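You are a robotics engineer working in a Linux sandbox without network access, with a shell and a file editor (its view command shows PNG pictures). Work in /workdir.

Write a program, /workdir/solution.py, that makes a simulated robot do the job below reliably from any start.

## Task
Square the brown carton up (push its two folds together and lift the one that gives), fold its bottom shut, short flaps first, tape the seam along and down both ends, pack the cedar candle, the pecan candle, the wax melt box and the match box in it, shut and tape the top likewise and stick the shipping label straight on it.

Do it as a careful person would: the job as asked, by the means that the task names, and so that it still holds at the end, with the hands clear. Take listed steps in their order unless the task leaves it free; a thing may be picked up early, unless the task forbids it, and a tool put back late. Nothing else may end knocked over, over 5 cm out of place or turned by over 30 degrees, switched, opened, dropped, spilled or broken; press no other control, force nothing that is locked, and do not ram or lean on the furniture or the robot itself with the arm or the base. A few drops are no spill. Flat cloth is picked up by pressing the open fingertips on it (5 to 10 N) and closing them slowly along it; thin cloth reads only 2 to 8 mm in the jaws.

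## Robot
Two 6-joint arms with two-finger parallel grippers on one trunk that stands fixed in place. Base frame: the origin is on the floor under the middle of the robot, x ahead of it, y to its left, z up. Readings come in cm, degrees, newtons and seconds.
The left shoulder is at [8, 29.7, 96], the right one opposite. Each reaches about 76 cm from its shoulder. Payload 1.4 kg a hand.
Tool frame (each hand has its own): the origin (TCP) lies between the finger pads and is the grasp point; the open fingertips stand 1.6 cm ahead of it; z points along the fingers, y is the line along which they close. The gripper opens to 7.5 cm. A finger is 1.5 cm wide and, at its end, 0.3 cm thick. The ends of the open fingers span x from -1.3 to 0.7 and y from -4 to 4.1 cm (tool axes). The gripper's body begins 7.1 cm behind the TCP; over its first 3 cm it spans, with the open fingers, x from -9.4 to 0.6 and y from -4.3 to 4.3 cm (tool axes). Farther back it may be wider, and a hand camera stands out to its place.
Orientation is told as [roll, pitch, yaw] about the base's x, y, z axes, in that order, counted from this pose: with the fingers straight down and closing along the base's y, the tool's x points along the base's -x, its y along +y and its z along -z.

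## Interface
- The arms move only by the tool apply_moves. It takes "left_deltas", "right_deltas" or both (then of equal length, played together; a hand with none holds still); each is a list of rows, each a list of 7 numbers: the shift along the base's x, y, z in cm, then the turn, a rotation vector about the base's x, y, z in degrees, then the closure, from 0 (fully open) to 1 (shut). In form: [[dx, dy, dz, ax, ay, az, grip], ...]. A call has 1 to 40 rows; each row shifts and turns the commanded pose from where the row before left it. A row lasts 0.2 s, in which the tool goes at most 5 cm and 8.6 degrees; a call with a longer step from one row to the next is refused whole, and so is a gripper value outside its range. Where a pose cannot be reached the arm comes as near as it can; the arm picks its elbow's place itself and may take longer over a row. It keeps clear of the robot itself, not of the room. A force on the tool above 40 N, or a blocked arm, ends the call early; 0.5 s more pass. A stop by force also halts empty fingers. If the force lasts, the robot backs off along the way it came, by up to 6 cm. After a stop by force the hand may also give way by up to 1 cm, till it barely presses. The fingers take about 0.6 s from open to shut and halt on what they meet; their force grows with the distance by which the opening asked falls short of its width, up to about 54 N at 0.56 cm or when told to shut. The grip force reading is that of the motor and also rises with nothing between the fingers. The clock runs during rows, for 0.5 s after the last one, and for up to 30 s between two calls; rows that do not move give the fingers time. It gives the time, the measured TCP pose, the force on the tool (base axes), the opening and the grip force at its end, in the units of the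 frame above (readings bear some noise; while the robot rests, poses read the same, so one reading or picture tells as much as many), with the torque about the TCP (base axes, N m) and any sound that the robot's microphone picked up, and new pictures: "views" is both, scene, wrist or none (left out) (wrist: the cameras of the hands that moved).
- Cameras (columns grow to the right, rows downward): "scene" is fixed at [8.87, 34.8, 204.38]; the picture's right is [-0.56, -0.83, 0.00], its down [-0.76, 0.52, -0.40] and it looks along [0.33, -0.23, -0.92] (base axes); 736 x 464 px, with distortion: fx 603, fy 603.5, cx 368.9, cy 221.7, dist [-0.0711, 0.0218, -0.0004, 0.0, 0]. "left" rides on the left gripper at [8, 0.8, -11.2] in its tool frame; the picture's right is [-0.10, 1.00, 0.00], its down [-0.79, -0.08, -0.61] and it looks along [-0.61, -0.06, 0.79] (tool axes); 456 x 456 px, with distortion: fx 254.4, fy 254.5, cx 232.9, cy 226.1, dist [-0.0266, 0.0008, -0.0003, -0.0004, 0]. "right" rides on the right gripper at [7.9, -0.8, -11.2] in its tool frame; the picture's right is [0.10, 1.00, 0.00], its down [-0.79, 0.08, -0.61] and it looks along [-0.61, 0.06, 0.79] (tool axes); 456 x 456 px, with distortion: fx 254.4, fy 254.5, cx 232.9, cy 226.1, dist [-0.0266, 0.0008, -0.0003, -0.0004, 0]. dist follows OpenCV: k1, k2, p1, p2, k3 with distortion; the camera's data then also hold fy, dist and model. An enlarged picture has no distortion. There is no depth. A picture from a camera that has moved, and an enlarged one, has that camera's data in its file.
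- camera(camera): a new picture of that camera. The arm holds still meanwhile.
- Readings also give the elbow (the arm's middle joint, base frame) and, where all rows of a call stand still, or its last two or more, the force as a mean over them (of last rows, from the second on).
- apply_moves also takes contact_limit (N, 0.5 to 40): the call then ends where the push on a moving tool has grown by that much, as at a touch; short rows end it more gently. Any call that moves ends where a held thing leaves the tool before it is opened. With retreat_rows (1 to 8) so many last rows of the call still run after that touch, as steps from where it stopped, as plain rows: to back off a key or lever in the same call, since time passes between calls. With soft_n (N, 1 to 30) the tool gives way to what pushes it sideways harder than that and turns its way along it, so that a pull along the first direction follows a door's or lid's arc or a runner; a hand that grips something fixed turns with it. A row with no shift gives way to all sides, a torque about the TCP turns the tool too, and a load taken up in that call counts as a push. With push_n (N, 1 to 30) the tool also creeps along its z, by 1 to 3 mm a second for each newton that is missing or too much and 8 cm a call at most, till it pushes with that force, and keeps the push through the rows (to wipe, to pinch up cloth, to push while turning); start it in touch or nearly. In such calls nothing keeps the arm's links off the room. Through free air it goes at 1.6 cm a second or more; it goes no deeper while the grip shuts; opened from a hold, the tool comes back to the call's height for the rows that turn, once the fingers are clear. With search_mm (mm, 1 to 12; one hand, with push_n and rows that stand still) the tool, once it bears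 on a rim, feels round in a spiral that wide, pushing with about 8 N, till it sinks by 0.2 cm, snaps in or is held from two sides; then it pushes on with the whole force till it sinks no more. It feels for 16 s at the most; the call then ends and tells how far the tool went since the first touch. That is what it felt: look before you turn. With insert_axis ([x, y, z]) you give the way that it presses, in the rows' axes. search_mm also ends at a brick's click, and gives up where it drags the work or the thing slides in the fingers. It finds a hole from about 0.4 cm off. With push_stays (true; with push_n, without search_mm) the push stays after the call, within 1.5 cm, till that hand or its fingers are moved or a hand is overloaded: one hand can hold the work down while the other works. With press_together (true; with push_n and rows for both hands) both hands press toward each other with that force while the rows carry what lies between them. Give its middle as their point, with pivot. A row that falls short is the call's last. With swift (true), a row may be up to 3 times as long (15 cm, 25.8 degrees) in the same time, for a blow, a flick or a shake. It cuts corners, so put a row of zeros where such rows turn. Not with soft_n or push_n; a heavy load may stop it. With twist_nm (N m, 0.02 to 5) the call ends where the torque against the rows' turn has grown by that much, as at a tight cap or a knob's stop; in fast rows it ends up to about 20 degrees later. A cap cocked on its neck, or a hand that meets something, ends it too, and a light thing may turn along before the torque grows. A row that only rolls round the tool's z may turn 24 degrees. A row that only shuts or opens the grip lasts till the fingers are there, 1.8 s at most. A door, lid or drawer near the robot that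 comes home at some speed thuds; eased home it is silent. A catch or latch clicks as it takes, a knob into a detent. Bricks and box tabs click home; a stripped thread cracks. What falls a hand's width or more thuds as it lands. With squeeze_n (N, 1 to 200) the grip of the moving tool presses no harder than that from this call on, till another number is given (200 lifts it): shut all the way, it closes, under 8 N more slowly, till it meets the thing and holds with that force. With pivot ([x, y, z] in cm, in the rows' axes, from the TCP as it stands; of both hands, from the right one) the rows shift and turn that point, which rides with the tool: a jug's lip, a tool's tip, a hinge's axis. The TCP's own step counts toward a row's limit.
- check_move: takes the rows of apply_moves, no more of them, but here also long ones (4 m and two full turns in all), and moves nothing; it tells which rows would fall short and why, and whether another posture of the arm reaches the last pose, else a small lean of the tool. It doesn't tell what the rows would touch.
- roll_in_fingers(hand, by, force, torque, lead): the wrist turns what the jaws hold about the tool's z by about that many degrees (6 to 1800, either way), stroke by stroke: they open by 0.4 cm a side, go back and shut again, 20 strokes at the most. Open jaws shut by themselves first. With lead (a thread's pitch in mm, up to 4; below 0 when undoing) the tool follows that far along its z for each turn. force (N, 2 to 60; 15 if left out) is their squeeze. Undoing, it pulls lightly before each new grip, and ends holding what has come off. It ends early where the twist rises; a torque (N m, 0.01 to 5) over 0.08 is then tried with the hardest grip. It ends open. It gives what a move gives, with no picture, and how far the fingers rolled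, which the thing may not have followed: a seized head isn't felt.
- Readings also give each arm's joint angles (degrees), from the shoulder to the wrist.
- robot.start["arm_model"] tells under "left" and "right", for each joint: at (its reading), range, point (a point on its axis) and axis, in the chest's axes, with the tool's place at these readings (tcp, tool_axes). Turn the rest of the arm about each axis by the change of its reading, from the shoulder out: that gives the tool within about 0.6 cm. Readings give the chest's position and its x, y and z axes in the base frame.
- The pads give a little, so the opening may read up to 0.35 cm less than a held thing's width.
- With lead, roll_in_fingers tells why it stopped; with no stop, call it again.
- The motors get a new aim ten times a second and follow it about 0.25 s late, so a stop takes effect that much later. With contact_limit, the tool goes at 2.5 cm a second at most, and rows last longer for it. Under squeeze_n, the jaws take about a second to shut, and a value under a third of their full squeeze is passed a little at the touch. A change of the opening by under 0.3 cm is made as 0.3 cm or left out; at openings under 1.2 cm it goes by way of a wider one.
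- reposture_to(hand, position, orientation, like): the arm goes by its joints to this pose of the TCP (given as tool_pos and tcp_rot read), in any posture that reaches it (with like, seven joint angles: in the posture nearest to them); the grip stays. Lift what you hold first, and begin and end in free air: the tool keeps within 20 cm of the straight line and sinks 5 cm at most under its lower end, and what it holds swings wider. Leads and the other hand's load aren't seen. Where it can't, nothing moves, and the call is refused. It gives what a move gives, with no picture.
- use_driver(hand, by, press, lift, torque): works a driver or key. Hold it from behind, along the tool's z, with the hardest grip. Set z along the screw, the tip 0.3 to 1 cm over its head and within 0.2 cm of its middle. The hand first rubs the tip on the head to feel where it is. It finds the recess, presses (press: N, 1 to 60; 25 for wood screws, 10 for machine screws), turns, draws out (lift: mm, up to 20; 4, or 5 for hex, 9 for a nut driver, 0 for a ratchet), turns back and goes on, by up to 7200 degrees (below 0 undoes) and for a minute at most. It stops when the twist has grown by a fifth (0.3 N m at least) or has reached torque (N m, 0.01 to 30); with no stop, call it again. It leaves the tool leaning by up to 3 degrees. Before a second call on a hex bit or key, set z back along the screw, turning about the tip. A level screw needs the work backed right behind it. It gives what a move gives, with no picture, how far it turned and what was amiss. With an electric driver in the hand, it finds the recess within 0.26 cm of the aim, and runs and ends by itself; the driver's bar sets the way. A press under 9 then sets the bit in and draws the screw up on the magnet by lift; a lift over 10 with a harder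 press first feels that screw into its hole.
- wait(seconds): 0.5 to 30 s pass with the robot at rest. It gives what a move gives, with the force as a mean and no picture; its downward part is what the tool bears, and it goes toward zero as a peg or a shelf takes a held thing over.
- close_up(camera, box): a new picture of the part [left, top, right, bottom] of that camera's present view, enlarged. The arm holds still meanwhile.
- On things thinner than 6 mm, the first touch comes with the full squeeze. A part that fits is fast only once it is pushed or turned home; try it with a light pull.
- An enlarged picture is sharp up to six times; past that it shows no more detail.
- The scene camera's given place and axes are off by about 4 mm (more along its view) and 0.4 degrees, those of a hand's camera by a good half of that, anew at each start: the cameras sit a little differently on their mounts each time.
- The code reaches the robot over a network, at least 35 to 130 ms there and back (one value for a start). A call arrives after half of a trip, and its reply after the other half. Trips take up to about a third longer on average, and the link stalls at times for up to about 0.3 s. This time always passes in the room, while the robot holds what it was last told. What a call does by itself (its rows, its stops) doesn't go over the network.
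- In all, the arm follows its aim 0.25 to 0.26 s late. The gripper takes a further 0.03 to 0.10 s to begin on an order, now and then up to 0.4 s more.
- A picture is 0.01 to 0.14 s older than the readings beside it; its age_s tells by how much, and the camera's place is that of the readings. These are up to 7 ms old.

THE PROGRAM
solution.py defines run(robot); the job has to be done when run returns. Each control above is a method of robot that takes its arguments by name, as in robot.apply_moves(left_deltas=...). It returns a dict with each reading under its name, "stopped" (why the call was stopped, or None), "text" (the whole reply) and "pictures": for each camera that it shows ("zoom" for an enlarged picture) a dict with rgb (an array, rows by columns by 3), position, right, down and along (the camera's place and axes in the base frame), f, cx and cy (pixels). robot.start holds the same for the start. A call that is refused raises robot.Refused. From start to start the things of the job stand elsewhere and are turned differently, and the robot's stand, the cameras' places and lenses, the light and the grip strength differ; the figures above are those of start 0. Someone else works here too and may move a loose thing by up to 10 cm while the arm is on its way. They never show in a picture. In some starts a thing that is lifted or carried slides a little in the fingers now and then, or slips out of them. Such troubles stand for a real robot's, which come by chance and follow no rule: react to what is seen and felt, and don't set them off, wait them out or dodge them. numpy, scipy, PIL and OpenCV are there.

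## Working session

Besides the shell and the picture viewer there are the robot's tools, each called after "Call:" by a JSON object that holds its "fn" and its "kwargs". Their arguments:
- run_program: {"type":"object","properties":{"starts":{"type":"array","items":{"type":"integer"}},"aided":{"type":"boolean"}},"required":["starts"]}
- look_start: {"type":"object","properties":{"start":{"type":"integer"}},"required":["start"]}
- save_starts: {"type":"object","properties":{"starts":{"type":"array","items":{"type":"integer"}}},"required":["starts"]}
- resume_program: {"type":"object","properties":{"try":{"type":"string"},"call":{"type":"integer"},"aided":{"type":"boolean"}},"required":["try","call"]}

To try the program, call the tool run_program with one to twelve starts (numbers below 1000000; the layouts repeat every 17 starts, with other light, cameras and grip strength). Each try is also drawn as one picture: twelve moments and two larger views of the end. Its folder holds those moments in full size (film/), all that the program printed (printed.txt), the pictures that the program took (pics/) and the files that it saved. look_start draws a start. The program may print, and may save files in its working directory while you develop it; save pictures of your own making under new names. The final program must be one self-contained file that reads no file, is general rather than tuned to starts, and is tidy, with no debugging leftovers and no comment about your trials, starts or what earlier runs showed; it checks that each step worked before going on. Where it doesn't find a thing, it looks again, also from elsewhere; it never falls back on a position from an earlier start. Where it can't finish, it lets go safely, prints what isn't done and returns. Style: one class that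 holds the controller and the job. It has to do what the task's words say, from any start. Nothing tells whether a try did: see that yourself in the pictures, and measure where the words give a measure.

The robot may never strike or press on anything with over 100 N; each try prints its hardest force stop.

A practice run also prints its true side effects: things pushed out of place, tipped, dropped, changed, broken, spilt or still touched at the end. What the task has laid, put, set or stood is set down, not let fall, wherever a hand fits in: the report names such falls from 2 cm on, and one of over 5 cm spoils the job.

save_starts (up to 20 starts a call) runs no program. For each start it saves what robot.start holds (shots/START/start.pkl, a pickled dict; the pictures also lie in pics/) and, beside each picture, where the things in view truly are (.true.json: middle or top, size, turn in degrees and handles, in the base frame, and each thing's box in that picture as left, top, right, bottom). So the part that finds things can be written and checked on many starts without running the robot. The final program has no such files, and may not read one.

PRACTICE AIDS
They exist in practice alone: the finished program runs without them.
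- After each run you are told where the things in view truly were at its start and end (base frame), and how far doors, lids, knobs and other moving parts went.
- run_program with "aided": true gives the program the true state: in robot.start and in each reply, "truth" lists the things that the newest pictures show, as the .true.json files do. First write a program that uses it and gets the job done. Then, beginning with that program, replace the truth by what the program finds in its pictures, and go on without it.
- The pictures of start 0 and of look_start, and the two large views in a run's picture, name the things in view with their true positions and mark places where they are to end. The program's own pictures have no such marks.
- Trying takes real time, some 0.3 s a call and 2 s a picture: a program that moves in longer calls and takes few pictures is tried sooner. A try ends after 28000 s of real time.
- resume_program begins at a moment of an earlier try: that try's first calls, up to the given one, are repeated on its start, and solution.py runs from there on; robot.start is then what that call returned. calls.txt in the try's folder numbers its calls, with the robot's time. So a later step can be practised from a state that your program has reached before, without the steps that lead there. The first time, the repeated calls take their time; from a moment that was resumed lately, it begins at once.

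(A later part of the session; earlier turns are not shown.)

```bash
cd /workdir; cat src/p7_pack.py src/p8_job.py
```

```text
    # ---- packing

    def packing_place(self):
        """Where the open carton stands so that the left hand reaches all the berths in it."""
        near = self.work_place(1)

        def room(K):
            poses = [[K @ fingers_inside(name, BERTHS[name][0], y, 1)] for name in ITEMS for y in (-3.5, .8)]
            reach = self.rooms('left', poses, 6, ('table', 'carton', 'item'))[0].min()
            pinch = [self.rooms(hand, [[self.pinch_pose(hand, K, pose(2 * Z), 32, swing, 3)] for swing in (-20, 0, 20, 40)], 0,
                                ('table', 'carton'), give=5)[0].max() for hand in SIDE]
            return (min(2, self.carton_room(K), reach, *pinch) - .03 * np.linalg.norm(K[:2, 3] - near[:2, 3])
                    - .005 * heading(K[:, 0]))
        return self.best([standing(pose((x, y, 0), rot(Z, yaw)), self.folds) for x in range(35, 48, 2)
                          for y in range(-6, 10, 3) for yaw in (40, 50, 60, 70)], room, 'pack the carton')

    def grip_style(self, name, M, tilts):
        """The most room that the hand has to take the thing at M with one of these tilts, and the style that gives it."""
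        styles = np.array(list(itertools.product(range(0, 360, 10 if 'candle' in name else 180), tilts, range(-16, 17, 4))))
        paths = [[backed(at, 8), backed(at, 3), at, shifted(at, 6 * Z)] for style in styles for at in [M @ item_grip(name, *style)]]
        room = lambda *skip: self.rooms('left', paths, ITEMS[name][2][1] + 1.8, ('table', 'tray', *skip))[0]
        score = (np.minimum(room('item').clip(max=1.5), room('item ' + name) + 1.2) - np.abs(styles) @ (0, .01, .03)
                 - .02 * np.abs(styles[:, 2] - lean_inside(name, BERTHS[name][1])))
        return score.max(), styles[score.argmax()]

    def find_item(self, name):
        """Looks for the thing in the carton, where the hand lost it, where it stood, and round the tray."""
        if 'item ' + name not in self.world and self.search_carton(name):
            return
        last = self.items[name][:3, 3].copy()
        places = [place for place in (self.lost_at, last, last - 9 * X, last + 9 * Y, last - 9 * Y) if place is not None]
        self.seek('left', lambda picture: self.see_items(picture, [name], 60), places, name)

    def grasp(self, name, at, style):
        """Shuts the fingers on the thing. False if it is not between them."""
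        self.reach('left', at)
        self.move('left', gap=0, hold=6, squeeze_n=ITEM_SQUEEZE)
        self.note_('grip ' + name[:3], style, hs=['left'], p=at[:3, 3], half=9)
        if not self.holds('left', ITEMS[name][2][1]):
            return False
        self.held, self.grip = name, item_grip(name, 0, *style[1:]) @ pose(apply(inverse(at), self.measured('left')[:3, 3]) * (1, 0, 1))
        self.load['left'] = moved_balls(inverse(self.grip), item_balls(name))
        del self.world['item ' + name]
        return True

    def take_item(self, name, tilts):
        """Takes the thing and lifts it. False if it is not in the hand."""
        before = self.items[name]
        _, style = self.grip_style(name, before, tilts)
        self.travel('left', backed(before @ item_grip(name, *style), 9), gap=ITEMS[name][2][1] + 1.9)
        if not self.see_items(self.picture('left'), [name]):
            self.find_item(name)
            if steps_between(before, self.items[name], 2, 15) == 1:
                self.travel('left', backed(self.items[name] @ item_grip(name, *style), 9))
        if steps_between(before, self.items[name], 2, 15) > 1:
            return False
        at = self.items[name] @ item_grip(name, *style)
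        self.move('left', backed(at, 3), step=1.5)
        if not self.grasp(name, at, style):
            self.move('left', backed(at, 9), gap=7.5, step=1)
            return False
        self.move('left', shifted(at, 7 * Z), step=1.2)
        self.irep(name, self.grip)
        return True

    def holds(self, hand, width):
        return -.7 < self.gap(hand) - width < .9

    def set_down(self, name, at):
        """Lowers the held thing from just above this pose of the hand till it stands, and opens the fingers a little."""
        self.reach('left', shifted(at, .6 * Z), .7)
        self.move('left', shifted(self.aim['left'], -(1.1 + max(self.lag('left')[2], 0)) * Z), step=.5)
        self.let_go()
        self.move('left', gap=max(self.gap('left'), ITEMS[name][2][1]) + .9, hold=3)

    def put_on_tray(self, name, M):
        self.travel('left', shifted(M @ self.grip, 5 * Z))
        self.set_down(name, M @ self.grip)
        self.move('left', backed(M @ self.grip, 7), step=1)
        self.place_item(name, M)

    def restage(self, name):
        """Sets the thing down nearer by, turned so that it can be taken with the grip that its berth needs."""
        if not self.take_item(name, range(-40, 41, 10)):
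            return
        middle, grip = self.world['tray'][0], self.grip

        def room(M):
            setting = self.rooms('left', [[M @ grip, shifted(M @ grip, 6 * Z)]], 7, ('table', 'tray'))[0][0]
            return min(setting, self.grip_style(name, M, [tilt_inside(abs(BERTHS[name][0]))])[0]) if setting > -2 else setting
        M = self.best([pose((*apply(middle, (x, y, 0))[:2], self.items[name][2, 3]), rot(Z, yaw)) for x in (-4, 0, 4)
                       for y in (-3.5, 0, 3.5) for yaw in range(0, 360, 30)], room, f'turn the {name}')
        self.put_on_tray(name, M)

    def clearest(self, M, gap, play):
        """The pose near M in which the left hand is clearest of the carton and the goods. Play: shifts and turns allowed."""
        K = self.carton
        boxes = [box for part, box in carton_plates(K, self.folds).items() if not part.endswith('-1')]
        boxes += [(K @ at, ITEMS[name][2] / 2) for name, at in self.packed.items() if play[0]]
        steps = self.random.uniform(-1, 1, (600, 4)) * self.random.random((600, 1)) ** .5 * play
        poses = np.array([nudge(np.r_[K[:3, :2] @ step[:2], K[:3, :2] @ step[2:]], apply(M, FINGERTIP)) @ M for step in steps])
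        q, margin = self.joints('left', poses)
        balls = self.balls('left', q, gap)
        room = np.array([margin / 3, *(box_gap(balls, box) for box in boxes)])
        k = np.argmin(np.exp(-2 * room.clip(-5)).sum(0) + steps ** 2 @ (.01, .01, .0005, .0005))
        self.tight_(room[:, k].min(), steps[k])
        return poses[k]

    def way_in(self, at, gap):
        """Poses that lead down to this one in the carton."""
        way = [at]
        for rise in (.8, *[2.4] * 8):
            way.append(self.clearest(shifted(way[-1], rise * Z), gap, (1.6, 1.6, 8, 6)))
        return way[:0:-1]

    def enter(self, inside, gap, opening=None):
        """Takes the hand down to just above this pose in the carton's frame. Gives that pose in the base frame."""
        for _ in self.till_still():
            self.travel('left', self.way_in(self.carton @ inside, gap)[0], gap=opening)
        way = self.way_in(self.carton @ inside, gap)
        for part in (way[:2], way[2:5], way[5:7], way[7:]):
            self.move('left', *(shifted(M, self.lag('left').clip(-.8, .8) * (1, 1, 0)) for M in part), step=1)
        return self.carton @ inside

    def leave(self, at, name):
        """Takes the hand up out of the carton, and sees where the thing lies in it."""
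        self.move('left', *self.way_in(at, self.gap('left'))[::-1], step=1.2)
        self.carton_moved()
        if not self.see_packed(name) and not self.search_carton(name):
            self.packed.pop(name, None)

    def see_packed(self, wanted):
        """Notes where the left hand's camera shows the goods in the carton. False if it does not show the wanted one."""
        picture, seen = self.picture('left'), []
        for name in {*self.packed, wanted}:
            M, score = top_of(picture, name, self.carton @ pose(FLOOR * Z), (LENGTH / 2 + .5, WIDTH / 2 + .5))
            if score > (.35 if name == wanted else .5):
                self.packed[name] = shifted(M, FLOOR * Z)
                seen.append(name)
        self.inside(seen)
        return wanted in seen

    def search_carton(self, name):
        """Looks into the open carton from both of its ends. True if the thing is seen in it."""
        for turn, x, y in ('wax melt box', 3, 0), ('wax melt box', 0, -3), ('match box', -1, 0), ('match box', 2, -3):
            self.travel('left', self.carton @ pose(y * Y) @ fingers_inside(turn, x, -2, 21), gap=0)
            if self.see_packed(name):
                return True
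        return False

    def put_in(self, name):
        """Lowers the thing that the hand holds onto the carton's floor, and takes the hand out again."""
        at = self.enter(berth(name, self.grip), ITEMS[name][2][1])
        self.irep(name, self.grip)
        self.set_down(name, at)
        self.irep(name, self.grip)
        self.packed[name] = pose((*BERTHS[name][:2], FLOOR + ITEMS[name][2][2] / 2))
        self.leave(at, name)

    def shove(self, name):
        """Pushes the thing along the carton's floor to a long wall, with the back of one finger."""
        (side, _, goal), M, half = BERTHS[name], self.packed[name], ITEMS[name][2] / 2
        way = np.sign(goal)
        first, last = M[1, 3] - way * (half[1] + 1.35) - .35, goal - way * (half[1] + .2) - .2
        end = np.clip(last, -1.8, 0)
        x, spread = np.sign(side) * max(M[0, 3] * np.sign(side) + .3, 1.8), 2 * abs(last - end)
        finger = lambda y, gap: self.clearest(self.carton @ fingers_inside(name, x, y, max(1, 2 * half[2] - 1.8)), gap, (0, 0, 10, 12))
        self.reach('left', self.enter(inverse(self.carton) @ finger(first, 0), 0, opening=0))
        self.irep(name, np.eye(4))
        self.reach('left', finger(end, spread), .5)
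        self.move('left', gap=spread, hold=3)
        self.irep(name, np.eye(4))
        back = finger(end - .5 * way, spread)
        self.move('left', back, gap=0, hold=4)
        self.leave(back, name)

    def pack(self, name):
        """Stands the carton with its open top up, sets the thing into it, and makes room for the next."""
        self.packing = self.packing_place() if self.packing is None else self.packing
        self.stand_carton(self.packing, 5 if self.packed else 2.5)
        self.park('right', self.carton[:3, 3])
        tilts = [tilt_inside(abs(BERTHS[name][0]))]
        for _ in range(6):
            if name in self.packed:
                if abs(BERTHS[name][2]) - abs(self.packed[name][1, 3]) < 1:
                    return
                self.shove(name)
            elif 'item ' + name not in self.world:
                self.find_item(name)
            elif self.grip_style(name, self.items[name], tilts)[0] < -.5:
                self.restage(name)
            elif self.take_item(name, tilts):
                self.put_in(name)
        raise RuntimeError(f'the {name} does not go into the carton')

    # ---- labelling

    def label_spot(self):
        """Where the label goes: lengthwise on the carton's top, a little beside the seam."""
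        return seam_frame(self.carton, 1) @ pose((0, LABEL_ASIDE, .1))

    def take_label(self):
        """Pinches the end of the label that juts out of the feeder, and lifts it off. Style: the fingers' dip, roll and turn."""
        def pinch(style, along=0., up=0.):
            return label_end(self.label @ pose((along, 0, up)), style[0]) @ label_grip(*style[1:])

        def room(style):
            taking = self.room('right', [pinch(style, -2, 3), pinch(style, -1.2), pinch(style), pinch(style, 3, 13)], 3.5, ('arm', 'feeder'))
            laying = self.room('right', [label_end(self.label_spot(), LABEL_DIP, a) @ label_grip(*style[1:]) for a in (50, 5)], 0, ('arm', 'carton'))
            return min(1.2, taking, laying) - ((style[0] - 20) / 28) ** 3 - .05 * style[1] - .005 * abs(style[2])

        styles = list(itertools.product(range(25, 56, 5), (1, -1), (-50, -35, -20, 0, 20, 35, 50)))
        style, before = self.best(styles, room, 'take the label'), self.label
        self.travel('right', pinch(style, -2, 3), gap=3.5)
        if not self.see_label(self.picture('scene', box_corners(before, (18, 18, 1)))):
            self.seek('right', self.see_label, [before[:3, 3]] * 2, 'label', 36)
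            self.travel('right', pinch(style, -2, 3), gap=3.5)
        if steps_between(before, self.label, 1.5, 8) > 1:
            raise RuntimeError('the label has been moved')
        self.move('right', pinch(style, -1.2 - 1.5 * cos(2 * style[0]).clip(0), 2))
        self.reach('right', pinch(style, -1.2 - 1.5 * cos(2 * style[0]).clip(0)))
        self.reach('right', pinch(style))
        self.note_('round', hs=['right'], p=self.label[:3, 3])
        for gap in (2, 0):
            self.move('right', shifted(self.aim['right'], (1 - cos(style[0])) * Z), gap=gap, step=.3, hold=3, squeeze_n=200)
            self.note_('shut', hs=['right'], p=self.label[:3, 3])
        self.move('right', pinch(style, 0, 3), pinch(style, 1.5, 7), pinch(style, 3, 13), step=.8)
        self.label_hold = style[1:]
        self.load['right'] = moved_balls(inverse(label_grip(*style[1:])), np.insert(hanging_label(LABEL_DROOP + 10), 3, 1, axis=1))

    def see_label_held(self):
        """Sees how the label hangs from the fingers. Gives the hand's pose in the frame of its pinched end."""
        M, picture = self.measured('right'), self.picture('scene', box_corners(pose(self.tip('right')), (14, 14, 6)))
        shape = lambda p: apply(M @ inverse(label_grip(*self.label_hold, p[:3])), hanging_label(LABEL_DROOP + p[3]))
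        fits = [fit_outline(picture, outline, shape, vec(.6, .6, 8, 8)) for outline in blobs(picture, 'white')]
        fits = [p[:3] for p, misfit in sorted(fits, key=lambda fit: fit[1]) if misfit < .2 and np.abs(p[:2]).max() < 3]
        self.log_('held', [], fits[0] if fits else [])
        if not fits:
            self.label_hold, self.load['right'] = None, NO_LOAD
            raise RuntimeError('the label is not in the hand')
        return label_grip(*self.label_hold, fits[0])

    def dabbing_pose(self, style, along, aside, height, push=0.):
        """The left hand's command for its shut fingertips over the label. Style: their roll, and their lean along and across it."""
        spot = self.label_spot()
        M = spot @ tip_pose(vec(along, aside, height), rot(Y, style[1]) @ rot(X, -style[2]) @ rot(Z, style[0]) @ DOWN)
        return loaded('left', M, -push * Z) if push else M

    def dabbing_style(self, alongs, asides):
        room = lambda style: self.room('left', [self.dabbing_pose(style, x, y, 0) for x in alongs for y in asides], 0, ['carton'])
        return self.best(list(itertools.product(range(0, 360, 45), (0, 15, 30), (0, 15, 30))),
                         lambda style: min(4, room(style)) - .02 * sum(style[1:]), 'press the label on')

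    def lay_label(self):
        """Sets the label's far end on the carton, swings it down, and pins it while the right fingers slide out from under it."""
        if self.label_hold is None:
            self.stand_carton(self.work_place(1), 5)
            self.park('left', self.carton[:3, 3])
            self.take_label()
        for _ in self.till_still():
            self.travel('right', shifted(label_end(self.label_spot(), LABEL_DIP, 45), 4 * Z) @ label_grip(*self.label_hold))
        grip = self.see_label_held()
        laying = lambda raised, *step: label_end(self.label_spot() @ pose(step), LABEL_DIP, raised) @ grip
        for raised, up in (45, 2), (43, 0), (30, 0), (17, 0), (6, 0):
            self.reach('right', laying(raised, 0, 0, up), .5)
        self.label_hold, self.load['right'] = None, NO_LOAD
        try:
            style = self.dabbing_style([3.5], [0])
            self.travel('left', self.dabbing_pose(style, 3.5, 0, 2.5), gap=0)
            self.move('left', self.dabbing_pose(style, 3.5, 0, 0), self.dabbing_pose(style, 3.5, 0, 0, DAB), step=.7)
        except RuntimeError as trouble:
            print(f'The label is let go unpinned: {trouble}.')
        self.note_('pinned')
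        self.move('right', shifted(self.aim['right'], .4 * Z), gap=1.5, hold=3)
        self.move('right', laying(6, -4, 0, .5), step=.4)
        self.note_('out')
        self.move('left', self.measured('left'), shifted(self.measured('left'), 3 * Z), step=1)

    def press_label(self):
        """Dabs the label down all over, and sees that it lies flat and straight."""
        self.park('right', self.carton[:3, 3])
        style = self.dabbing_style((-5, 5), (-2.4, 2.4))
        for lane, aside in enumerate((0, 2.4, -2.4)):
            alongs = np.linspace(4.8, -4.8, 7) * (-1) ** lane
            for _ in self.till_still():
                self.travel('left', self.dabbing_pose(style, alongs[0], aside, 3), gap=0)
            dabs = [self.dabbing_pose(style, along, aside, *stage) for along in alongs
                    for stage in ((2, 0), (2, 0), (0, 0), (0, DAB), (0, DAB), (0, 0), (2, 0))]
            self.move('left', *(shifted(M, self.lag('left') * (.5, .5, 0)) for M in dabs), step=1.2)
        self.park('left', self.carton[:3, 3])
        self.carton_moved()
        spot = self.label_spot()
        M = self.spot(self.picture('scene', box_corners(spot, (14, 12, 1))), 'white', block(LABEL_LENGTH, LABEL_WIDTH, *spot[[2, 2], 3]), spot[:3, 3], 4)
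        self.log_('label lies', [] if M is None else inverse(spot) @ M, 0)
        if (M is None or abs(wrap(heading(M[:, 0]) - heading(spot[:, 0]), 180)) > 6) and not self.dry:
            raise RuntimeError('the label does not lie straight on the carton')

    # ---- the job

    def clear_hands(self):
        for hand in sorted(SIDE, key=lambda hand: -self.tip(hand)[2]):
            self.park(hand, None if self.carton is None else self.carton[:3, 3])

    def recover(self):
        """Stops pressing, puts down what the left hand holds, takes the hands away and looks at the carton."""
        self.aim = {hand: self.measured(hand) for hand in SIDE}
        self.follow({hand: [self.aim[hand]] for hand in SIDE}, step=1)
        if self.held:
            self.park('right', self.carton[:3, 3])
        if self.held in ITEMS:
            self.put_on_tray(self.held, self.items[self.held])
        elif self.held:
            self.lay_gun(self.gun)
        self.clear_hands()
        if self.carton is not None:
            self.carton_moved()

    def attempt(self, what, step, *arguments):
        """Whether the step went through."""
        try:
            step(*arguments)
        except Exception as trouble:
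            self.trouble_(trouble)
            print(f'Could not {what}: {trouble}.')
            return False
        return True

    def do_job(self):
        steps = [('find the carton', self.get_bearings), ('find the other things', self.survey),
                 ('square the carton up', self.square_up),
                 ('fold the bottom shut', self.fold_shut, -1), ('tape the bottom', self.tape_shut, -1),
                 *((f'pack the {name}', self.pack, name) for name in ITEMS),
                 ('fold the top shut', self.fold_shut, 1), ('tape the top', self.tape_shut, 1),
                 ('put the tape gun back', self.put_gun_back),
                 ('lay the label on', self.lay_label), ('press the label on', self.press_label)]
        for done, step in enumerate(steps):
            if self.skip_(done): continue
            for _ in range(ATTEMPTS):
                if self.attempt(*step):
                    break
                self.attempt('clear the hands', self.recover)
            else:
                self.attempt('put the tape gun back', self.put_gun_back)
                print('Not done:', ', '.join(what for what, *_ in steps[done:]))
                return
            self.done_(done)
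        print('The carton is packed, taped and labelled.')
```

```bash
cd /workdir; cat src/p1_ctl.py
```

```text
class Packer:
    """The controller of the two arms, and the job."""

    def __init__(self, robot):
        self.robot = robot
        self.reply = robot.start
        self.errors = {hand: 0 * ARM_ERRORS for hand in SIDE}
        self.scene, self.scene_fix = robot.start['pictures']['scene'], np.eye(4)
        self.aim = {hand: self.read(hand) for hand in SIDE}
        self.sent, self.unsure = dict(self.aim), set()
        self.lenses = {hand: moved_picture(robot.start['pictures'][hand], inverse(self.read(hand))) for hand in SIDE}
        self.weight = {hand: NO_WEIGHT for hand in SIDE}
        self.closure = {hand: 0. for hand in SIDE}
        self.load = {hand: NO_LOAD for hand in SIDE}
        self.world = {'robot': (pose((5.5, 0, 75.3)), vec(13.5, 42.5, 15)),
                      'mast': (pose((-4, 0, 150)), vec(7, 7, 62)),
                      **{hand + ' shoulder': (pose(arm_base(hand) + X), vec(5, 5, 4.5)) for hand in SIDE},
                      'table': (pose((70, 0, TABLE - 20)), vec(50, 120, 20))}
        self.carton, self.folds, self.angle = None, {}, FLAT
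        self.items, self.packed, self.strips = {}, {}, set()
        self.packing = self.gun = self.gun_home = self.label = self.label_hold = None
        self.held = self.grip = self.lost_at = None
        self.random = np.random.default_rng(0)

    # ---- readings

    def call(self, name, **arguments):
        reply = getattr(self.robot, name)(**arguments)
        if 'left_tool_pos' in reply:
            self.reply = reply
        return reply

    def read(self, hand):
        turn = Rotation.from_euler('xyz', self.reply[hand + '_tcp_rot'], degrees=True).as_matrix()
        return pose(self.reply[hand + '_tool_pos'], turn @ DOWN)

    def measured(self, hand):
        return true_pose(hand, self.read(hand), self.errors[hand])

    def joints(self, hand, M, give=0.):
        errors = self.errors[hand]
        return solve_joints(hand, M)[0], solve_joints(hand, inverse(base_error(hand, errors)) @ M, errors[:6], give)[1]

    def lag(self, hand, point=FINGERTIP):
        """How far this point of the tool has come to rest short of its aim."""
        return apply(self.aim[hand], point) - apply(self.measured(hand), point)

    def tip(self, hand):
        return apply(self.measured(hand), FINGERTIP)

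    def gap(self, hand):
        return self.reply[hand + '_finger_gap']

    def force(self, hand):
        return np.array(self.reply[hand + '_wrist_force'], float)

    def place_carton(self, K, folds=None, angle=None):
        """Notes the carton's pose, and such of its flaps' angles and its walls' angle as have changed."""
        self.carton, self.folds, self.angle = K, {**self.folds, **(folds or {})}, angle or self.angle
        self.world.update(carton_plates(K, self.folds, self.angle))

    def place_item(self, name, M):
        self.items[name], self.world['item ' + name] = M, (M, ITEMS[name][2] / 2)

    # ---- moving

    def bearing(self, hand, M):
        """The command that brings the hand to M, given the arm's errors and the weight of what it holds."""
        weight, centre = self.weight[hand]
        return read_pose(hand, loaded(hand, M, weight * Z, apply(M, centre)) if weight else M, self.errors[hand])

    def follow(self, paths, gaps=None, step=2.5, turn=6., hold=1, **options):
        """Takes the hands through their waypoints in step with each other. False if the robot stopped short."""
        for hand, gap in (gaps or {}).items():
            self.closure[hand] = float(np.clip(1 - gap / 7.5, 0, 1))
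        paths = {hand: [self.aim[hand], *paths.get(hand, [self.aim[hand]])] for hand in {**paths, **(gaps or {})}}
        rows = in_step(paths, step, turn)
        self.aim.update({hand: poses[-1] for hand, poses in rows.items()})
        rows = {hand: [self.sent[hand]] + [self.bearing(hand, M) for M in poses[1:]] for hand, poses in rows.items()}
        rows = in_step(rows, min(1.5 * step, 4.9), min(1.5 * turn, 8.5))
        rows = {hand: poses + poses[-1:] * hold for hand, poses in rows.items()}
        for first in range(0, max(map(len, rows.values())) - 1, 40):
            part = {hand: poses[first:first + 41] for hand, poses in rows.items()}
            deltas = {hand + '_deltas': [np.r_[B[:3, 3] - A[:3, 3], rotvec(B[:3, :3] @ A[:3, :3].T),
                                               self.closure[hand]].tolist() for A, B in zip(poses, poses[1:])]
                      for hand, poses in part.items()}
            reply = self.call('apply_moves', **deltas, **options)
            short = {key.split()[0]: int(re.search(r'\d+', text).group()) for key, text in reply.items() if 'out of reach' in key}
            for hand, poses in part.items():
                self.sent[hand] = self.read(hand) if reply['stopped'] else poses[min(short.values(), default=-1) - (hand in short)]
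                if reply['stopped'] or short:
                    self.aim[hand] = self.measured(hand)
                    self.unsure.add(hand)
            self.check_hold()
            if reply['stopped'] or short:
                return False
        return True

    def settle(self, hand):
        """After a call that ended early the commanded pose is known only roughly: sets it anew, in free air."""
        if hand in self.unsure:
            M = self.sent[hand]
            turn = Rotation.from_matrix(M[:3, :3] @ DOWN).as_euler('xyz', degrees=True)
            with contextlib.suppress(self.robot.Refused):
                if not self.call('reposture_to', hand=hand, position=M[:3, 3].tolist(), orientation=turn.tolist())['stopped']:
                    self.unsure.remove(hand)
        return True

    def check_hold(self):
        name = self.held
        if name and self.gap('left') < (ITEMS[name][2][1] if name in ITEMS else HANDLE_WIDTH) - 1.2 and not self.dry:
            self.let_go()
            self.lost_at = np.r_[self.tip('left')[:2], TRAY]
            raise RuntimeError(f'the {name} slipped out of the fingers')

    def let_go(self):
        self.held, self.load['left'], self.weight['left'] = None, NO_LOAD, NO_WEIGHT

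    def move(self, hand, *poses, gap=None, **options):
        return self.follow({hand: poses or [self.aim[hand]]}, None if gap is None else {hand: gap}, **options)

    def reach(self, hand, M, step=1.):
        """Takes the hand to M, leading it by what it trails."""
        self.move(hand, shifted(M, self.lag(hand).clip(-.8, .8)), step=step)
        for _ in range(2):
            off = apply(M, FINGERTIP) - self.tip(hand)
            if np.linalg.norm(off) > .2:
                self.move(hand, shifted(self.aim[hand], off.clip(-.7, .7)), step=step)

    def balls(self, hand, q, gap=None):
        gap = self.gap(hand) if gap is None else gap
        return arm_balls(hand, q, np.vstack([hand_balls(hand, gap), self.load[hand]]))

    def clearances(self, hand, q, gap=None, skip=()):
        """For each of these joint angles: how near the arm comes to each known thing, and to the other arm."""
        balls = self.balls(hand, q, gap)
        near = [box_gap(balls, box) for name, box in self.world.items() if not name.startswith(tuple(skip))]
        if 'arm' not in skip:
            other = OTHER[hand]
            near.append(arm_gap(balls, self.balls(other, solve_joints(other, self.aim[other])[0])))
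        return np.stack(near, -1)

    def clear_of(self, points, skip=('table', 'carton')):
        """How near these points, or balls, come to the other things."""
        balls = np.c_[points, 0 * points[:, 0]][:, :4]
        return min(box_gap(balls, box) for name, box in self.world.items() if not name.startswith(skip))

    def room(self, hand, poses, gap=None, skip=('arm',)):
        """The least room along a path in cm, where four degrees from a joint's limit count as one."""
        q, margin = self.joints(hand, densified(poses))
        leap = np.abs(np.diff(q, axis=0)).max(initial=0)
        return min(margin.min() / 4, margin.min() - 3, (60 - leap) / 4, self.clearances(hand, q, gap, skip).min())

    def rooms(self, hand, paths, gap, skip=(), touched=None, give=0):
        """For many paths of equal length: the least room along each, and the arm's balls at each of their poses.

        Touched lists a box for each pose, which only the fingers may meet. Give: degrees that the wrist needs to press.
        """
        q, margin = self.joints(hand, np.asarray(paths), give)
        balls = self.balls(hand, q, gap)
        room = np.minimum(margin.min(1), 70 - np.abs(np.diff(q, axis=1)).max((1, 2), initial=0)) / 4
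        room = np.minimum(room, self.joints(hand, np.asarray(paths))[1].min(1) - 3)
        live = room > -2
        for name, box in self.world.items():
            if not name.startswith(tuple(skip)):
                room[live] = np.minimum(room[live], box_gap(balls[live], box).min(1, initial=9))
        for k, box in enumerate(touched or ()):
            room[live] = np.minimum(room[live], .8 + box_gap(balls[live, k, TIP_BALLS:], box))
        return room, balls

    def way_out(self, hand, M, gap, skip=()):
        """The pose in free air to which a short straight way leads from M, away from all that is near."""
        ways = np.array([*(unit(vec(*v)) for v in itertools.product((-1, 0, 1), (-1, 0, 1), (0, 1)) if any(v)), -M[:3, 2]])
        lengths = np.array([0, .7, 1.5, 2.5, 4, 6, 8.5])
        poses = np.array([[shifted(M, way * length) for length in lengths] for way in ways])
        q, margin = self.joints(hand, poses)
        near = np.minimum(self.clearances(hand, q, gap, skip), FREE_AIR)
        loss = (np.minimum(near[:, :1], 1.5) - near).clip(0).max(-1) + (min(3, margin[0, 0]) - margin).clip(0)
        score = near.min(-1) - 3 * np.maximum.accumulate(loss, axis=1) - .06 * lengths
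        return poses[np.unravel_index(score.argmax(), score.shape)]

    def plan(self, hand, first, last, gap, skip, detour):
        """Tool poses that lead from the first to the last clear of everything, by way of random waypoints if need be."""
        ends = solve_joints(hand, np.array([first, last]))[0]
        tight, weight = self.clearances(hand, ends, gap, skip), vec(3, 3, 2, 1.3, 1.3, .8)
        leg = lambda a, b: np.linspace(a, b, 2 + int(np.linalg.norm((b - a) * weight) / 6))[1:]

        def free(q):
            gone = np.linalg.norm((q[:, None] - ends) * weight, axis=-1)
            return (self.clearances(hand, q, gap, skip) >= np.minimum(wanted, (tight - .3 + .02 * gone[..., None]).min(1))).all(-1)

        for wanted, count in ((3, 60), (2.5, 150), (1.5, 300), (1, 500)):
            vias = ends[0] + (ends[1] - ends[0]) * self.random.uniform(-.2, 1.2, (count, 1)).clip(0, 1)
            vias += self.random.normal(size=(count, 6)) * self.random.uniform(10, 60, (count, 1)) / weight
            vias = vias.clip(JOINT_LOW + 8, JOINT_HIGH - 8)
            nodes, sound = np.vstack([ends, vias[free(vias)]]), set()
            cost = np.linalg.norm((nodes[:, None] - nodes) * weight, axis=-1) ** (1 if wanted == 3 else 2)
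            cost[0, 1] *= not detour
            for _ in range(count):
                before, route = dijkstra(cost, indices=0, return_predecessors=True)[1], [1]
                if before[1] < 0:
                    break
                while route[0]:
                    route.insert(0, before[route[0]])
                legs = {(a, b): leg(nodes[a], nodes[b]) for a, b in zip(route, route[1:])}
                for (a, b), q in legs.items():
                    if (a, b) in sound or (free(q[::5]).all() and free(q).all()):
                        sound.add((a, b))
                    else:
                        cost[a, b] = cost[b, a] = 0
                if sound >= set(legs):
                    return list(arm_frames(hand, np.vstack(list(legs.values())))[0])
        raise RuntimeError(f'no free way for the {hand} hand')

    def travel(self, hand, goal, gap=None, skip=()):
        """Takes the hand out into free air, through it, and in to the goal."""
        if self.joints(hand, goal)[1] < 0:
            raise RuntimeError(f'the {hand} hand cannot reach its next place')
        widest = max(self.gap(hand), gap or 0)
        for detour in range(3):
            first, last = self.way_out(hand, self.aim[hand], self.gap(hand), skip), self.way_out(hand, goal, widest, skip)
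            way, kept = self.plan(hand, first, last, widest, skip, detour), [first]
            for here, after in zip(way, way[1:]):
                if steps_between(kept[-1], after, 4, 8) > 1:
                    kept.append(here)
            if ((np.allclose(first, self.aim[hand]) or self.move(hand, first, step=1.5, hold=0)) and self.settle(hand)
                    and self.move(hand, *kept[1:], last, gap=gap, step=4, turn=8)
                    and (np.allclose(last, goal) or self.move(hand, goal, step=1.5))):
                return
        raise RuntimeError(f'the {hand} hand is held up on its way')

    def park(self, hand, target=None):
        """Takes the hand out of the other one's way, to where the arm hides little of the target from the scene camera."""
        target = vec(45, 0, TABLE + 5) if target is None else target
        places = [(swing, out, z) for swing in (20, 40, 60, 80, 100) for out, z in ((22, 101), (30, 104))]
        poses = np.array([pose(arm_base(hand) * (1, 1, 0) + rot(Z, SIDE[hand] * swing) @ (out, 0, z), leaning(SIDE[hand] * swing, 20))
                          for swing, out, z in places])
        points = grid(pose(target), np.linspace(-15, 15, 7), np.linspace(-20, 20, 9))
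        hides = [hidden(self.scene['position'], points, balls + (0, 0, 0, 1)).mean()
                 for balls in self.balls(hand, solve_joints(hand, poses)[0])]
        goal = poses[np.argmin(np.array(hides) + np.linspace(0, .06, len(poses)))]
        if np.linalg.norm(self.aim[hand][:3, 3] - goal[:3, 3]) > 2:
            self.travel(hand, goal)
```

```bash
cd /workdir; cat src/p2_see.py
```

```text
    # ---- looking

    def placed(self, camera, picture):
        """The picture with its camera where it truly is, and with the balls that cover the robot."""
        fix = self.scene_fix if camera == 'scene' else camera_error(camera, self.read(camera), self.errors[camera])
        balls = np.vstack([self.balls(hand, solve_joints(hand, self.measured(hand))[0]) for hand in SIDE])
        return {**moved_picture(picture, fix), 'balls': balls}

    def picture(self, camera, points=None):
        """A new picture; with points, enlarged to the part round them."""
        if points is None:
            return self.placed(camera, self.call('camera', camera=camera)['pictures'][camera])
        whole = self.placed(camera, self.scene if camera == 'scene' else self.lens(camera))
        pixels, size = project(whole, points), np.array(whole['rgb'].shape[1::-1]) - 1
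        low, high = pixels.min(0).clip(0, size - 80), pixels.max(0).clip(80, size)
        box = [int(value) for value in (*low, *np.maximum(high, low + 80))]
        return self.placed(camera, self.call('close_up', camera=camera, box=box)['pictures']['zoom'])

    def lens(self, hand):
        """A picture's data for this hand's camera at the pose that it reads now."""
        return moved_picture(self.lenses[hand], self.read(hand))

    def lookouts(self, hand, target, distance, steep=.65):
        """Poses with room from which the hand's camera has the target in the free part of its picture."""
        turns = self.random.uniform((-50, -65, -110), (50, 5, 110), (400, 3))
        R = Rotation.from_euler('XY', turns[:, :2], degrees=True).as_matrix() @ DOWN @ [spun(a)[:3, :3] for a in turns[:, 2]]
        poses = np.array([pose(target - r @ (CAMERA + distance * SIGHT), r) for r in R if r[2] @ SIGHT < -steep])
        q, margin = self.joints(hand, poses)
        free = (margin > 10) & (self.clearances(hand, q).min(-1) > FREE_AIR)
        return poses[free], q[free]

    def look_over(self, hand, target, distance=30):
        """Takes the hand to where it looks steeply down on the target."""
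        for farther in (0, 6, 12):
            poses, q = self.lookouts(hand, target, distance + farther)
            if len(poses):
                way = np.abs(q - solve_joints(hand, self.aim[hand])[0]).max(1)
                return self.travel(hand, poses[np.argmin(poses[:, 2, :3] @ SIGHT + way / 600)])
        raise RuntimeError(f'the {hand} hand has no room to look')

    def look_at_carton(self, flaps=(), doubt=1.5, hands=(), bent=1.):
        """Fits the carton's place, its walls' angle and these flaps' angles to new pictures. Gives how well they fit.

        Doubt: by how many cm it may have moved. Bent: by how many degrees its walls may have.
        """
        K, folds = self.carton, self.folds
        points = plate_points(carton_plates(K, folds, self.angle))
        pictures = [self.picture('scene', box_corners(pose(points.mean(0)), np.ptp(points, axis=0) / 2 + 2 + doubt))]
        if shown(pictures[0], points).mean() < .7:
            hands = [hand for hand in SIDE if shown(self.placed(hand, self.lens(hand)), points).mean() > .25]
        pictures += [self.picture(hand) for hand in hands]

        def state(p):
            changed = {**folds, **dict(zip(flaps, p[4:]))}
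            upright = 0 if abs(K[2, 2]) > .7 else WIDTH / 2 * (sin(p[3]) - sin(self.angle))
            return pose((p[0], p[1], upright), np.eye(3)) @ turned(K, K[:3, 3], Z, p[2]), changed, p[3]

        guess = vec(0, 0, 0, self.angle, *(folds.get(flap, 0) for flap in flaps))
        spread = vec(1.5, 1.5, 5, bent, *[12] * len(flaps))
        views = [(picture, card_likeness(picture, points[None])) for picture in pictures]
        guesses = [guess, np.r_[likeliest_shift(views, points, doubt), guess[3:]]]
        fit = lambda start: fit_boxes(views, lambda p: list(carton_plates(*state(p)).values()), start, spread, (4, 2, .8), self.random)
        p, quality = max(map(fit, guesses), key=lambda found: found[1])
        if flaps:
            unfolded = fit(np.r_[p[:4], guess[4:] - 44])
            self.log_('flap', [p[4], unfolded[0][4]], [10 * quality, 10 * unfolded[1]])
            p, quality = unfolded if unfolded[1] > quality + .02 else (p, quality)
        self.place_carton(*state(p))
        self.seen_(quality, len(views))
        return quality

    def carton_moved(self, **options):
        """Looks at the carton again, farther round if need be. True if it is not where it was."""
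        before = self.carton
        if self.look_at_carton(**options) < GOOD_FIT:
            self.carton = before
            self.look_at_carton(**{**options, 'doubt': 12})
        return np.linalg.norm(apply(self.carton, np.diag((10, 7, 7))) - apply(before, np.diag((10, 7, 7))), axis=1).max() > 1.2

    def till_still(self, **options):
        """Yields anew for as long as the carton is afterwards found to have been moved."""
        for _ in range(4):
            yield
            if not self.carton_moved(**options):
                return
        raise RuntimeError('the carton does not stay in its place')

    def find_carton(self):
        """Finds the flat carton in the scene camera's picture, or else in those of the hands."""
        for camera in ('scene', *SIDE):
            if camera in SIDE:
                self.look_over(camera, vec(42, 0, TABLE), 48)
            flat, score = flat_carton(self.picture(camera))
            if score > .45:
                self.place_carton(lying(flat, FLAT))
                if self.look_at_carton(hands=[camera] * (camera in SIDE), bent=.2) > .4:
                    return
            if camera in SIDE:
                self.park(camera)
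        raise RuntimeError('the flat carton is not to be seen')

    def sight_of_carton(self, camera):
        """What a new picture shows of the carton: the hand's reading, the picture as read, and points on edges in it."""
        plates = carton_plates(self.carton, None, FLAT)
        points, boxes = plate_points(plates), list(plates.values())
        picture = self.picture(camera, box_corners(pose(points.mean(0)), np.ptp(points, axis=0) / 2 + 3) if camera == 'scene' else None)
        pivot = picture['position'] if camera == 'scene' else self.measured(camera)[:3, 3]
        build = lambda p: [(inverse(nudge(p, pivot)) @ M, half) for M, half in boxes]
        spread = (.5, .5, .5, .5, .5, .5) if camera == 'scene' else (1, 1, 1, 3.5, 3.5, 3.5)
        p, quality = fit_boxes([(picture, card_likeness(picture, points[None]))], build, np.zeros(6), spread, (6, 2.5, 1, .5), self.random, .7)
        numbers, local, normals, _ = visible_edges(picture, build(p), .7)
        if quality < .45 or len(numbers) < 60:
            return None
        return (camera, camera in SIDE and self.read(camera), picture, on_boxes(boxes, numbers, local),
                project(picture, on_boxes(build(p), numbers, local)), normals)

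    def calibrate(self):
        """Looks at the flat carton from several postures, and works out the arms' errors and the cameras'."""
        K = self.carton
        sights = [self.sight_of_carton('scene')]
        for hand in SIDE:
            poses, q = map(np.concatenate, zip(*(self.lookouts(hand, apply(K, (along * SIDE[hand], 0, 0)), distance)
                                                 for along, distance in ((7, 30), (0, 36), (7, 38)))))
            if len(poses) < 6:
                raise RuntimeError(f'the {hand} hand has no room to look at the carton')
            q = q / (15, 15, 20, 25, 35, 70)
            chosen = [np.linalg.norm(q - np.median(q, axis=0), axis=1).argmin()]
            while len(chosen) < 6:
                chosen.append(np.linalg.norm(q[:, None] - q[chosen], axis=-1).min(1).argmax())
            for k in sorted(chosen, key=lambda k: q[k, 5]):
                self.travel(hand, poses[k], gap=0)
                sights.append(self.sight_of_carton(hand))
            self.park(hand, K[:3, 3])
        sights = [sight for sight in sights if sight]
        p, misfits = solve_errors(sights, K[:3, 3])
        self.log_('calibration', p * 10, misfits)
        if min(sum(sight[0] == hand and misfit < 3.5 for sight, misfit in zip(sights, misfits)) for hand in SIDE) < 3:
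            return False
        self.scene_fix = nudge(p[3:9], self.scene['position'])
        for hand, errors in zip(SIDE, p[9:].reshape(2, -1)):
            self.errors[hand], self.aim[hand] = errors, true_pose(hand, self.aim[hand], errors)
        self.place_carton(nudge(vec(p[0], p[1], 0, 0, 0, p[2]), K[:3, 3]) @ K)
        self.overviews = [moved_picture(picture, camera_error(camera, read, self.errors[camera]))
                          for camera, read, picture, *_ in sights if camera in SIDE]
        return True

    def find_bench(self):
        """Finds the table's near edge and the board that leans at its back."""
        xs, ys = np.arange(10, 90, .5), self.carton[1, 3] + np.arange(-35, 35, .5)
        points = grid(np.eye(4), xs, ys, TABLE)
        pictures = [self.picture('scene'), *self.overviews]
        visible = np.array([shown(picture, points) for picture in pictures])
        red, blue, light = np.moveaxis([seen_at(picture, tint(picture), points) for picture in pictures], -1, 0)
        share = lambda found: (found & visible).sum(0) / np.maximum(visible.sum(0), 1)
        brown, white = share(red - blue > .28), share((red - blue < .28) & (light > 4.8))
        ahead = xs > self.carton[0, 3]
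        rise = lambda profile: np.convolve(profile, np.repeat([1, -1], 5), 'same')
        self.edge = xs[np.where(ahead | (xs < 13), -9, rise((brown > .75).mean(1))).argmax()]
        foot = np.where(ahead & (xs < 86), rise((white > .5).mean(1)), -9).argmax()
        across = ys[cv2.blur(white[foot + 1:foot + 4].mean(0)[None], (5, 1))[0] > .5]
        if len(across) < 20:
            across = ys
        self.world['table'] = (pose((self.edge + 50, 0, TABLE - 20)), vec(50, 120, 20))
        self.world['board'] = (pose((xs[foot], (across[0] + across[-1]) / 2, TABLE), rot(Y, 35)) @ pose((0, 0, 16)),
                               vec(.3, np.ptp(across) / 2, 16))
        self.bench = vec((self.edge + xs[foot]) / 2, self.carton[1, 3], TABLE)

    def spot(self, picture, colour, shape, near, radius):
        """The place near a point at which the picture shows this shape in this colour, or None."""
        found = [(misfit + .01 * far, M) for misfit, M in sightings(picture, colour, shape)
                 if misfit < .16 and (far := np.linalg.norm(M[:2, 3] - near[:2])) < radius]
        return min(found, key=lambda sight: sight[0])[1] if found else None

    def see_items(self, picture, names=tuple(ITEMS), radius=14):
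        """Notes where the picture shows these things. Gives the names of those that it shows."""
        seen = []
        for name in names:
            colour, shape, size = ITEMS[name]
            near = self.items[name][:3, 3] if name in self.items else vec(self.bench[0], self.carton[1, 3] + 30, TRAY)
            M = self.spot(picture, colour, shape + TRAY * Z, near, radius if name in self.items else 30)
            if M is not None:
                was = heading(self.items.get(name, M)[:, 0])
                yaw = was + ('candle' not in name) * wrap(heading(M[:, 0]) - was, 180)
                self.place_item(name, pose((*M[:2, 3], TRAY + size[2] / 2), rot(Z, yaw)))
                seen.append(name)
        return seen

    def fit_gun(self, pictures, place, spread):
        """Of the poses that place makes of some parameters, the one that fits the gun's red parts, and how well it does."""
        views = [(picture, colour_likeness(picture, 'red')) for picture in pictures]
        p, quality = fit_boxes(views, lambda p: [(place(p) @ M, half) for M, half in GUN_RED], np.zeros(len(spread)), spread,
                               (4, 1.5, .5), self.random, .5)
        return place(p), quality

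    def see_gun(self, picture):
        """Notes where the picture shows the gun lying. False if it does not show it."""
        height = TABLE + GUN_HEIGHT
        hubs, handles = ([M[:3, 3] for misfit, M in sightings(picture, 'red', shape) if misfit < .25]
                         for shape in (disc(HUB_RADIUS, 0, 0, height + HUB[2]), block(13, 2.2, height - 1.1, height + 1.1)))
        span = (HUB - HANDLE) * (1, 1, 0)
        guesses = [pose((hub + handle) / 2 + height * Z) @ spun(heading(hub - handle) - heading(span)) @ pose(-(HUB + HANDLE) / 2 * (1, 1, 0))
                   for hub in hubs for handle in handles if abs(np.linalg.norm(hub - handle) - np.linalg.norm(span)) < 1.2]
        for guess in guesses[:3] + [self.gun] * (self.gun is not None):
            H, quality = self.fit_gun([picture], lambda p: guess @ pose((p[0], p[1], 0)) @ spun(p[2]), (1.5, 1.5, 8))
            self.log_('gun', H, quality * 10)
            if quality > .65:
                self.place_gun(H)
                return True
        return False

    def see_label(self, picture):
        """Notes where the picture shows the label on its feeder. False if it does not show it."""
        near = vec(self.bench[0], self.carton[1, 3] - 28, 0) if self.label is None else self.label[:3, 3]
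        M = self.spot(picture, 'white', block(LABEL_LENGTH, LABEL_WIDTH, LABEL_HEIGHT, LABEL_HEIGHT), near, 25)
        if M is not None:
            self.label = pose(M[:3, 3] + LABEL_HEIGHT * Z) @ spun(wrap(heading(M[:, 0]), 180))
            self.world['feeder'] = (self.label @ pose((1.4, 0, -3.75)), vec(7.2, 6, 3.75))
        return M is not None

    def see_cloth(self, picture):
        """Notes the heap of cloth beside the gun as something to keep clear of."""
        points = grid(np.eye(4), np.arange(15, 75.), np.arange(20, 100.), TABLE + 2)
        heap = points[(seen_at(picture, colour_masks(picture, 'teal')[2].astype(np.uint8), points) > 0) & shown(picture, points)]
        if len(heap) > 30:
            low, high = np.quantile(heap, (.01, .99), axis=0) + vec((0, 0, -2), (0, 8, 5))
            self.world['cloth'] = (pose((low + high) / 2), (high - low) / 2)

    def seek(self, hand, see, places, what, distance=32):
        """Looks from above each of the places in turn till the thing is seen."""
        for place in places:
            self.look_over(hand, place, distance)
            if see(self.picture(hand)):
                return
        raise RuntimeError(f'the {what} is not to be seen')

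    def get_bearings(self):
        """Finds the flat carton, and calibrates the arms on it."""
        self.world['unknown'] = (pose((70, 0, TABLE)), vec(50, 120, 8))
        for hand in SIDE:
            self.park(hand)
        self.find_carton()
        self.world['board'] = (pose((self.carton[0, 3] + REACH + 3, 0, TABLE), rot(Y, 35)) @ pose((0, 0, 16)), vec(.3, 40, 16))
        if not self.calibrate():
            raise RuntimeError('the hand cameras do not agree on the carton')

    def survey(self):
        """Finds the things round the carton."""
        self.find_bench()
        whole = self.picture('scene')
        for see in (self.see_items, self.see_gun, self.see_label):
            see(whole)
        beside = lambda *steps: [self.bench + (x, y, 3) for y in steps for x in (0, -6)]
        known = lambda M: [] if M is None else [M[:3, 3]]
        self.seek('right', self.see_label, known(self.label) + beside(-28, -36), 'label', 28)
        self.park('right', self.bench)
        self.seek('left', lambda picture: self.see_cloth(picture) or self.see_gun(picture), known(self.gun) + beside(50, 58, 42), 'tape gun', 42)
        middle = [np.mean([M[:3, 3] for M in self.items.values()], 0)] * 2 if self.items else []
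        self.seek('left', lambda picture: self.see_items(picture) and len(self.items) == len(ITEMS), middle + beside(30, 38), 'goods')
        middle = np.mean([M[:2, 3] for M in self.items.values()], 0)
        self.world['tray'] = (pose((*middle, TABLE + .6), self.items['wax melt box'][:3, :3]), vec(9.5, 8.5, .6))
        del self.world['unknown']
```

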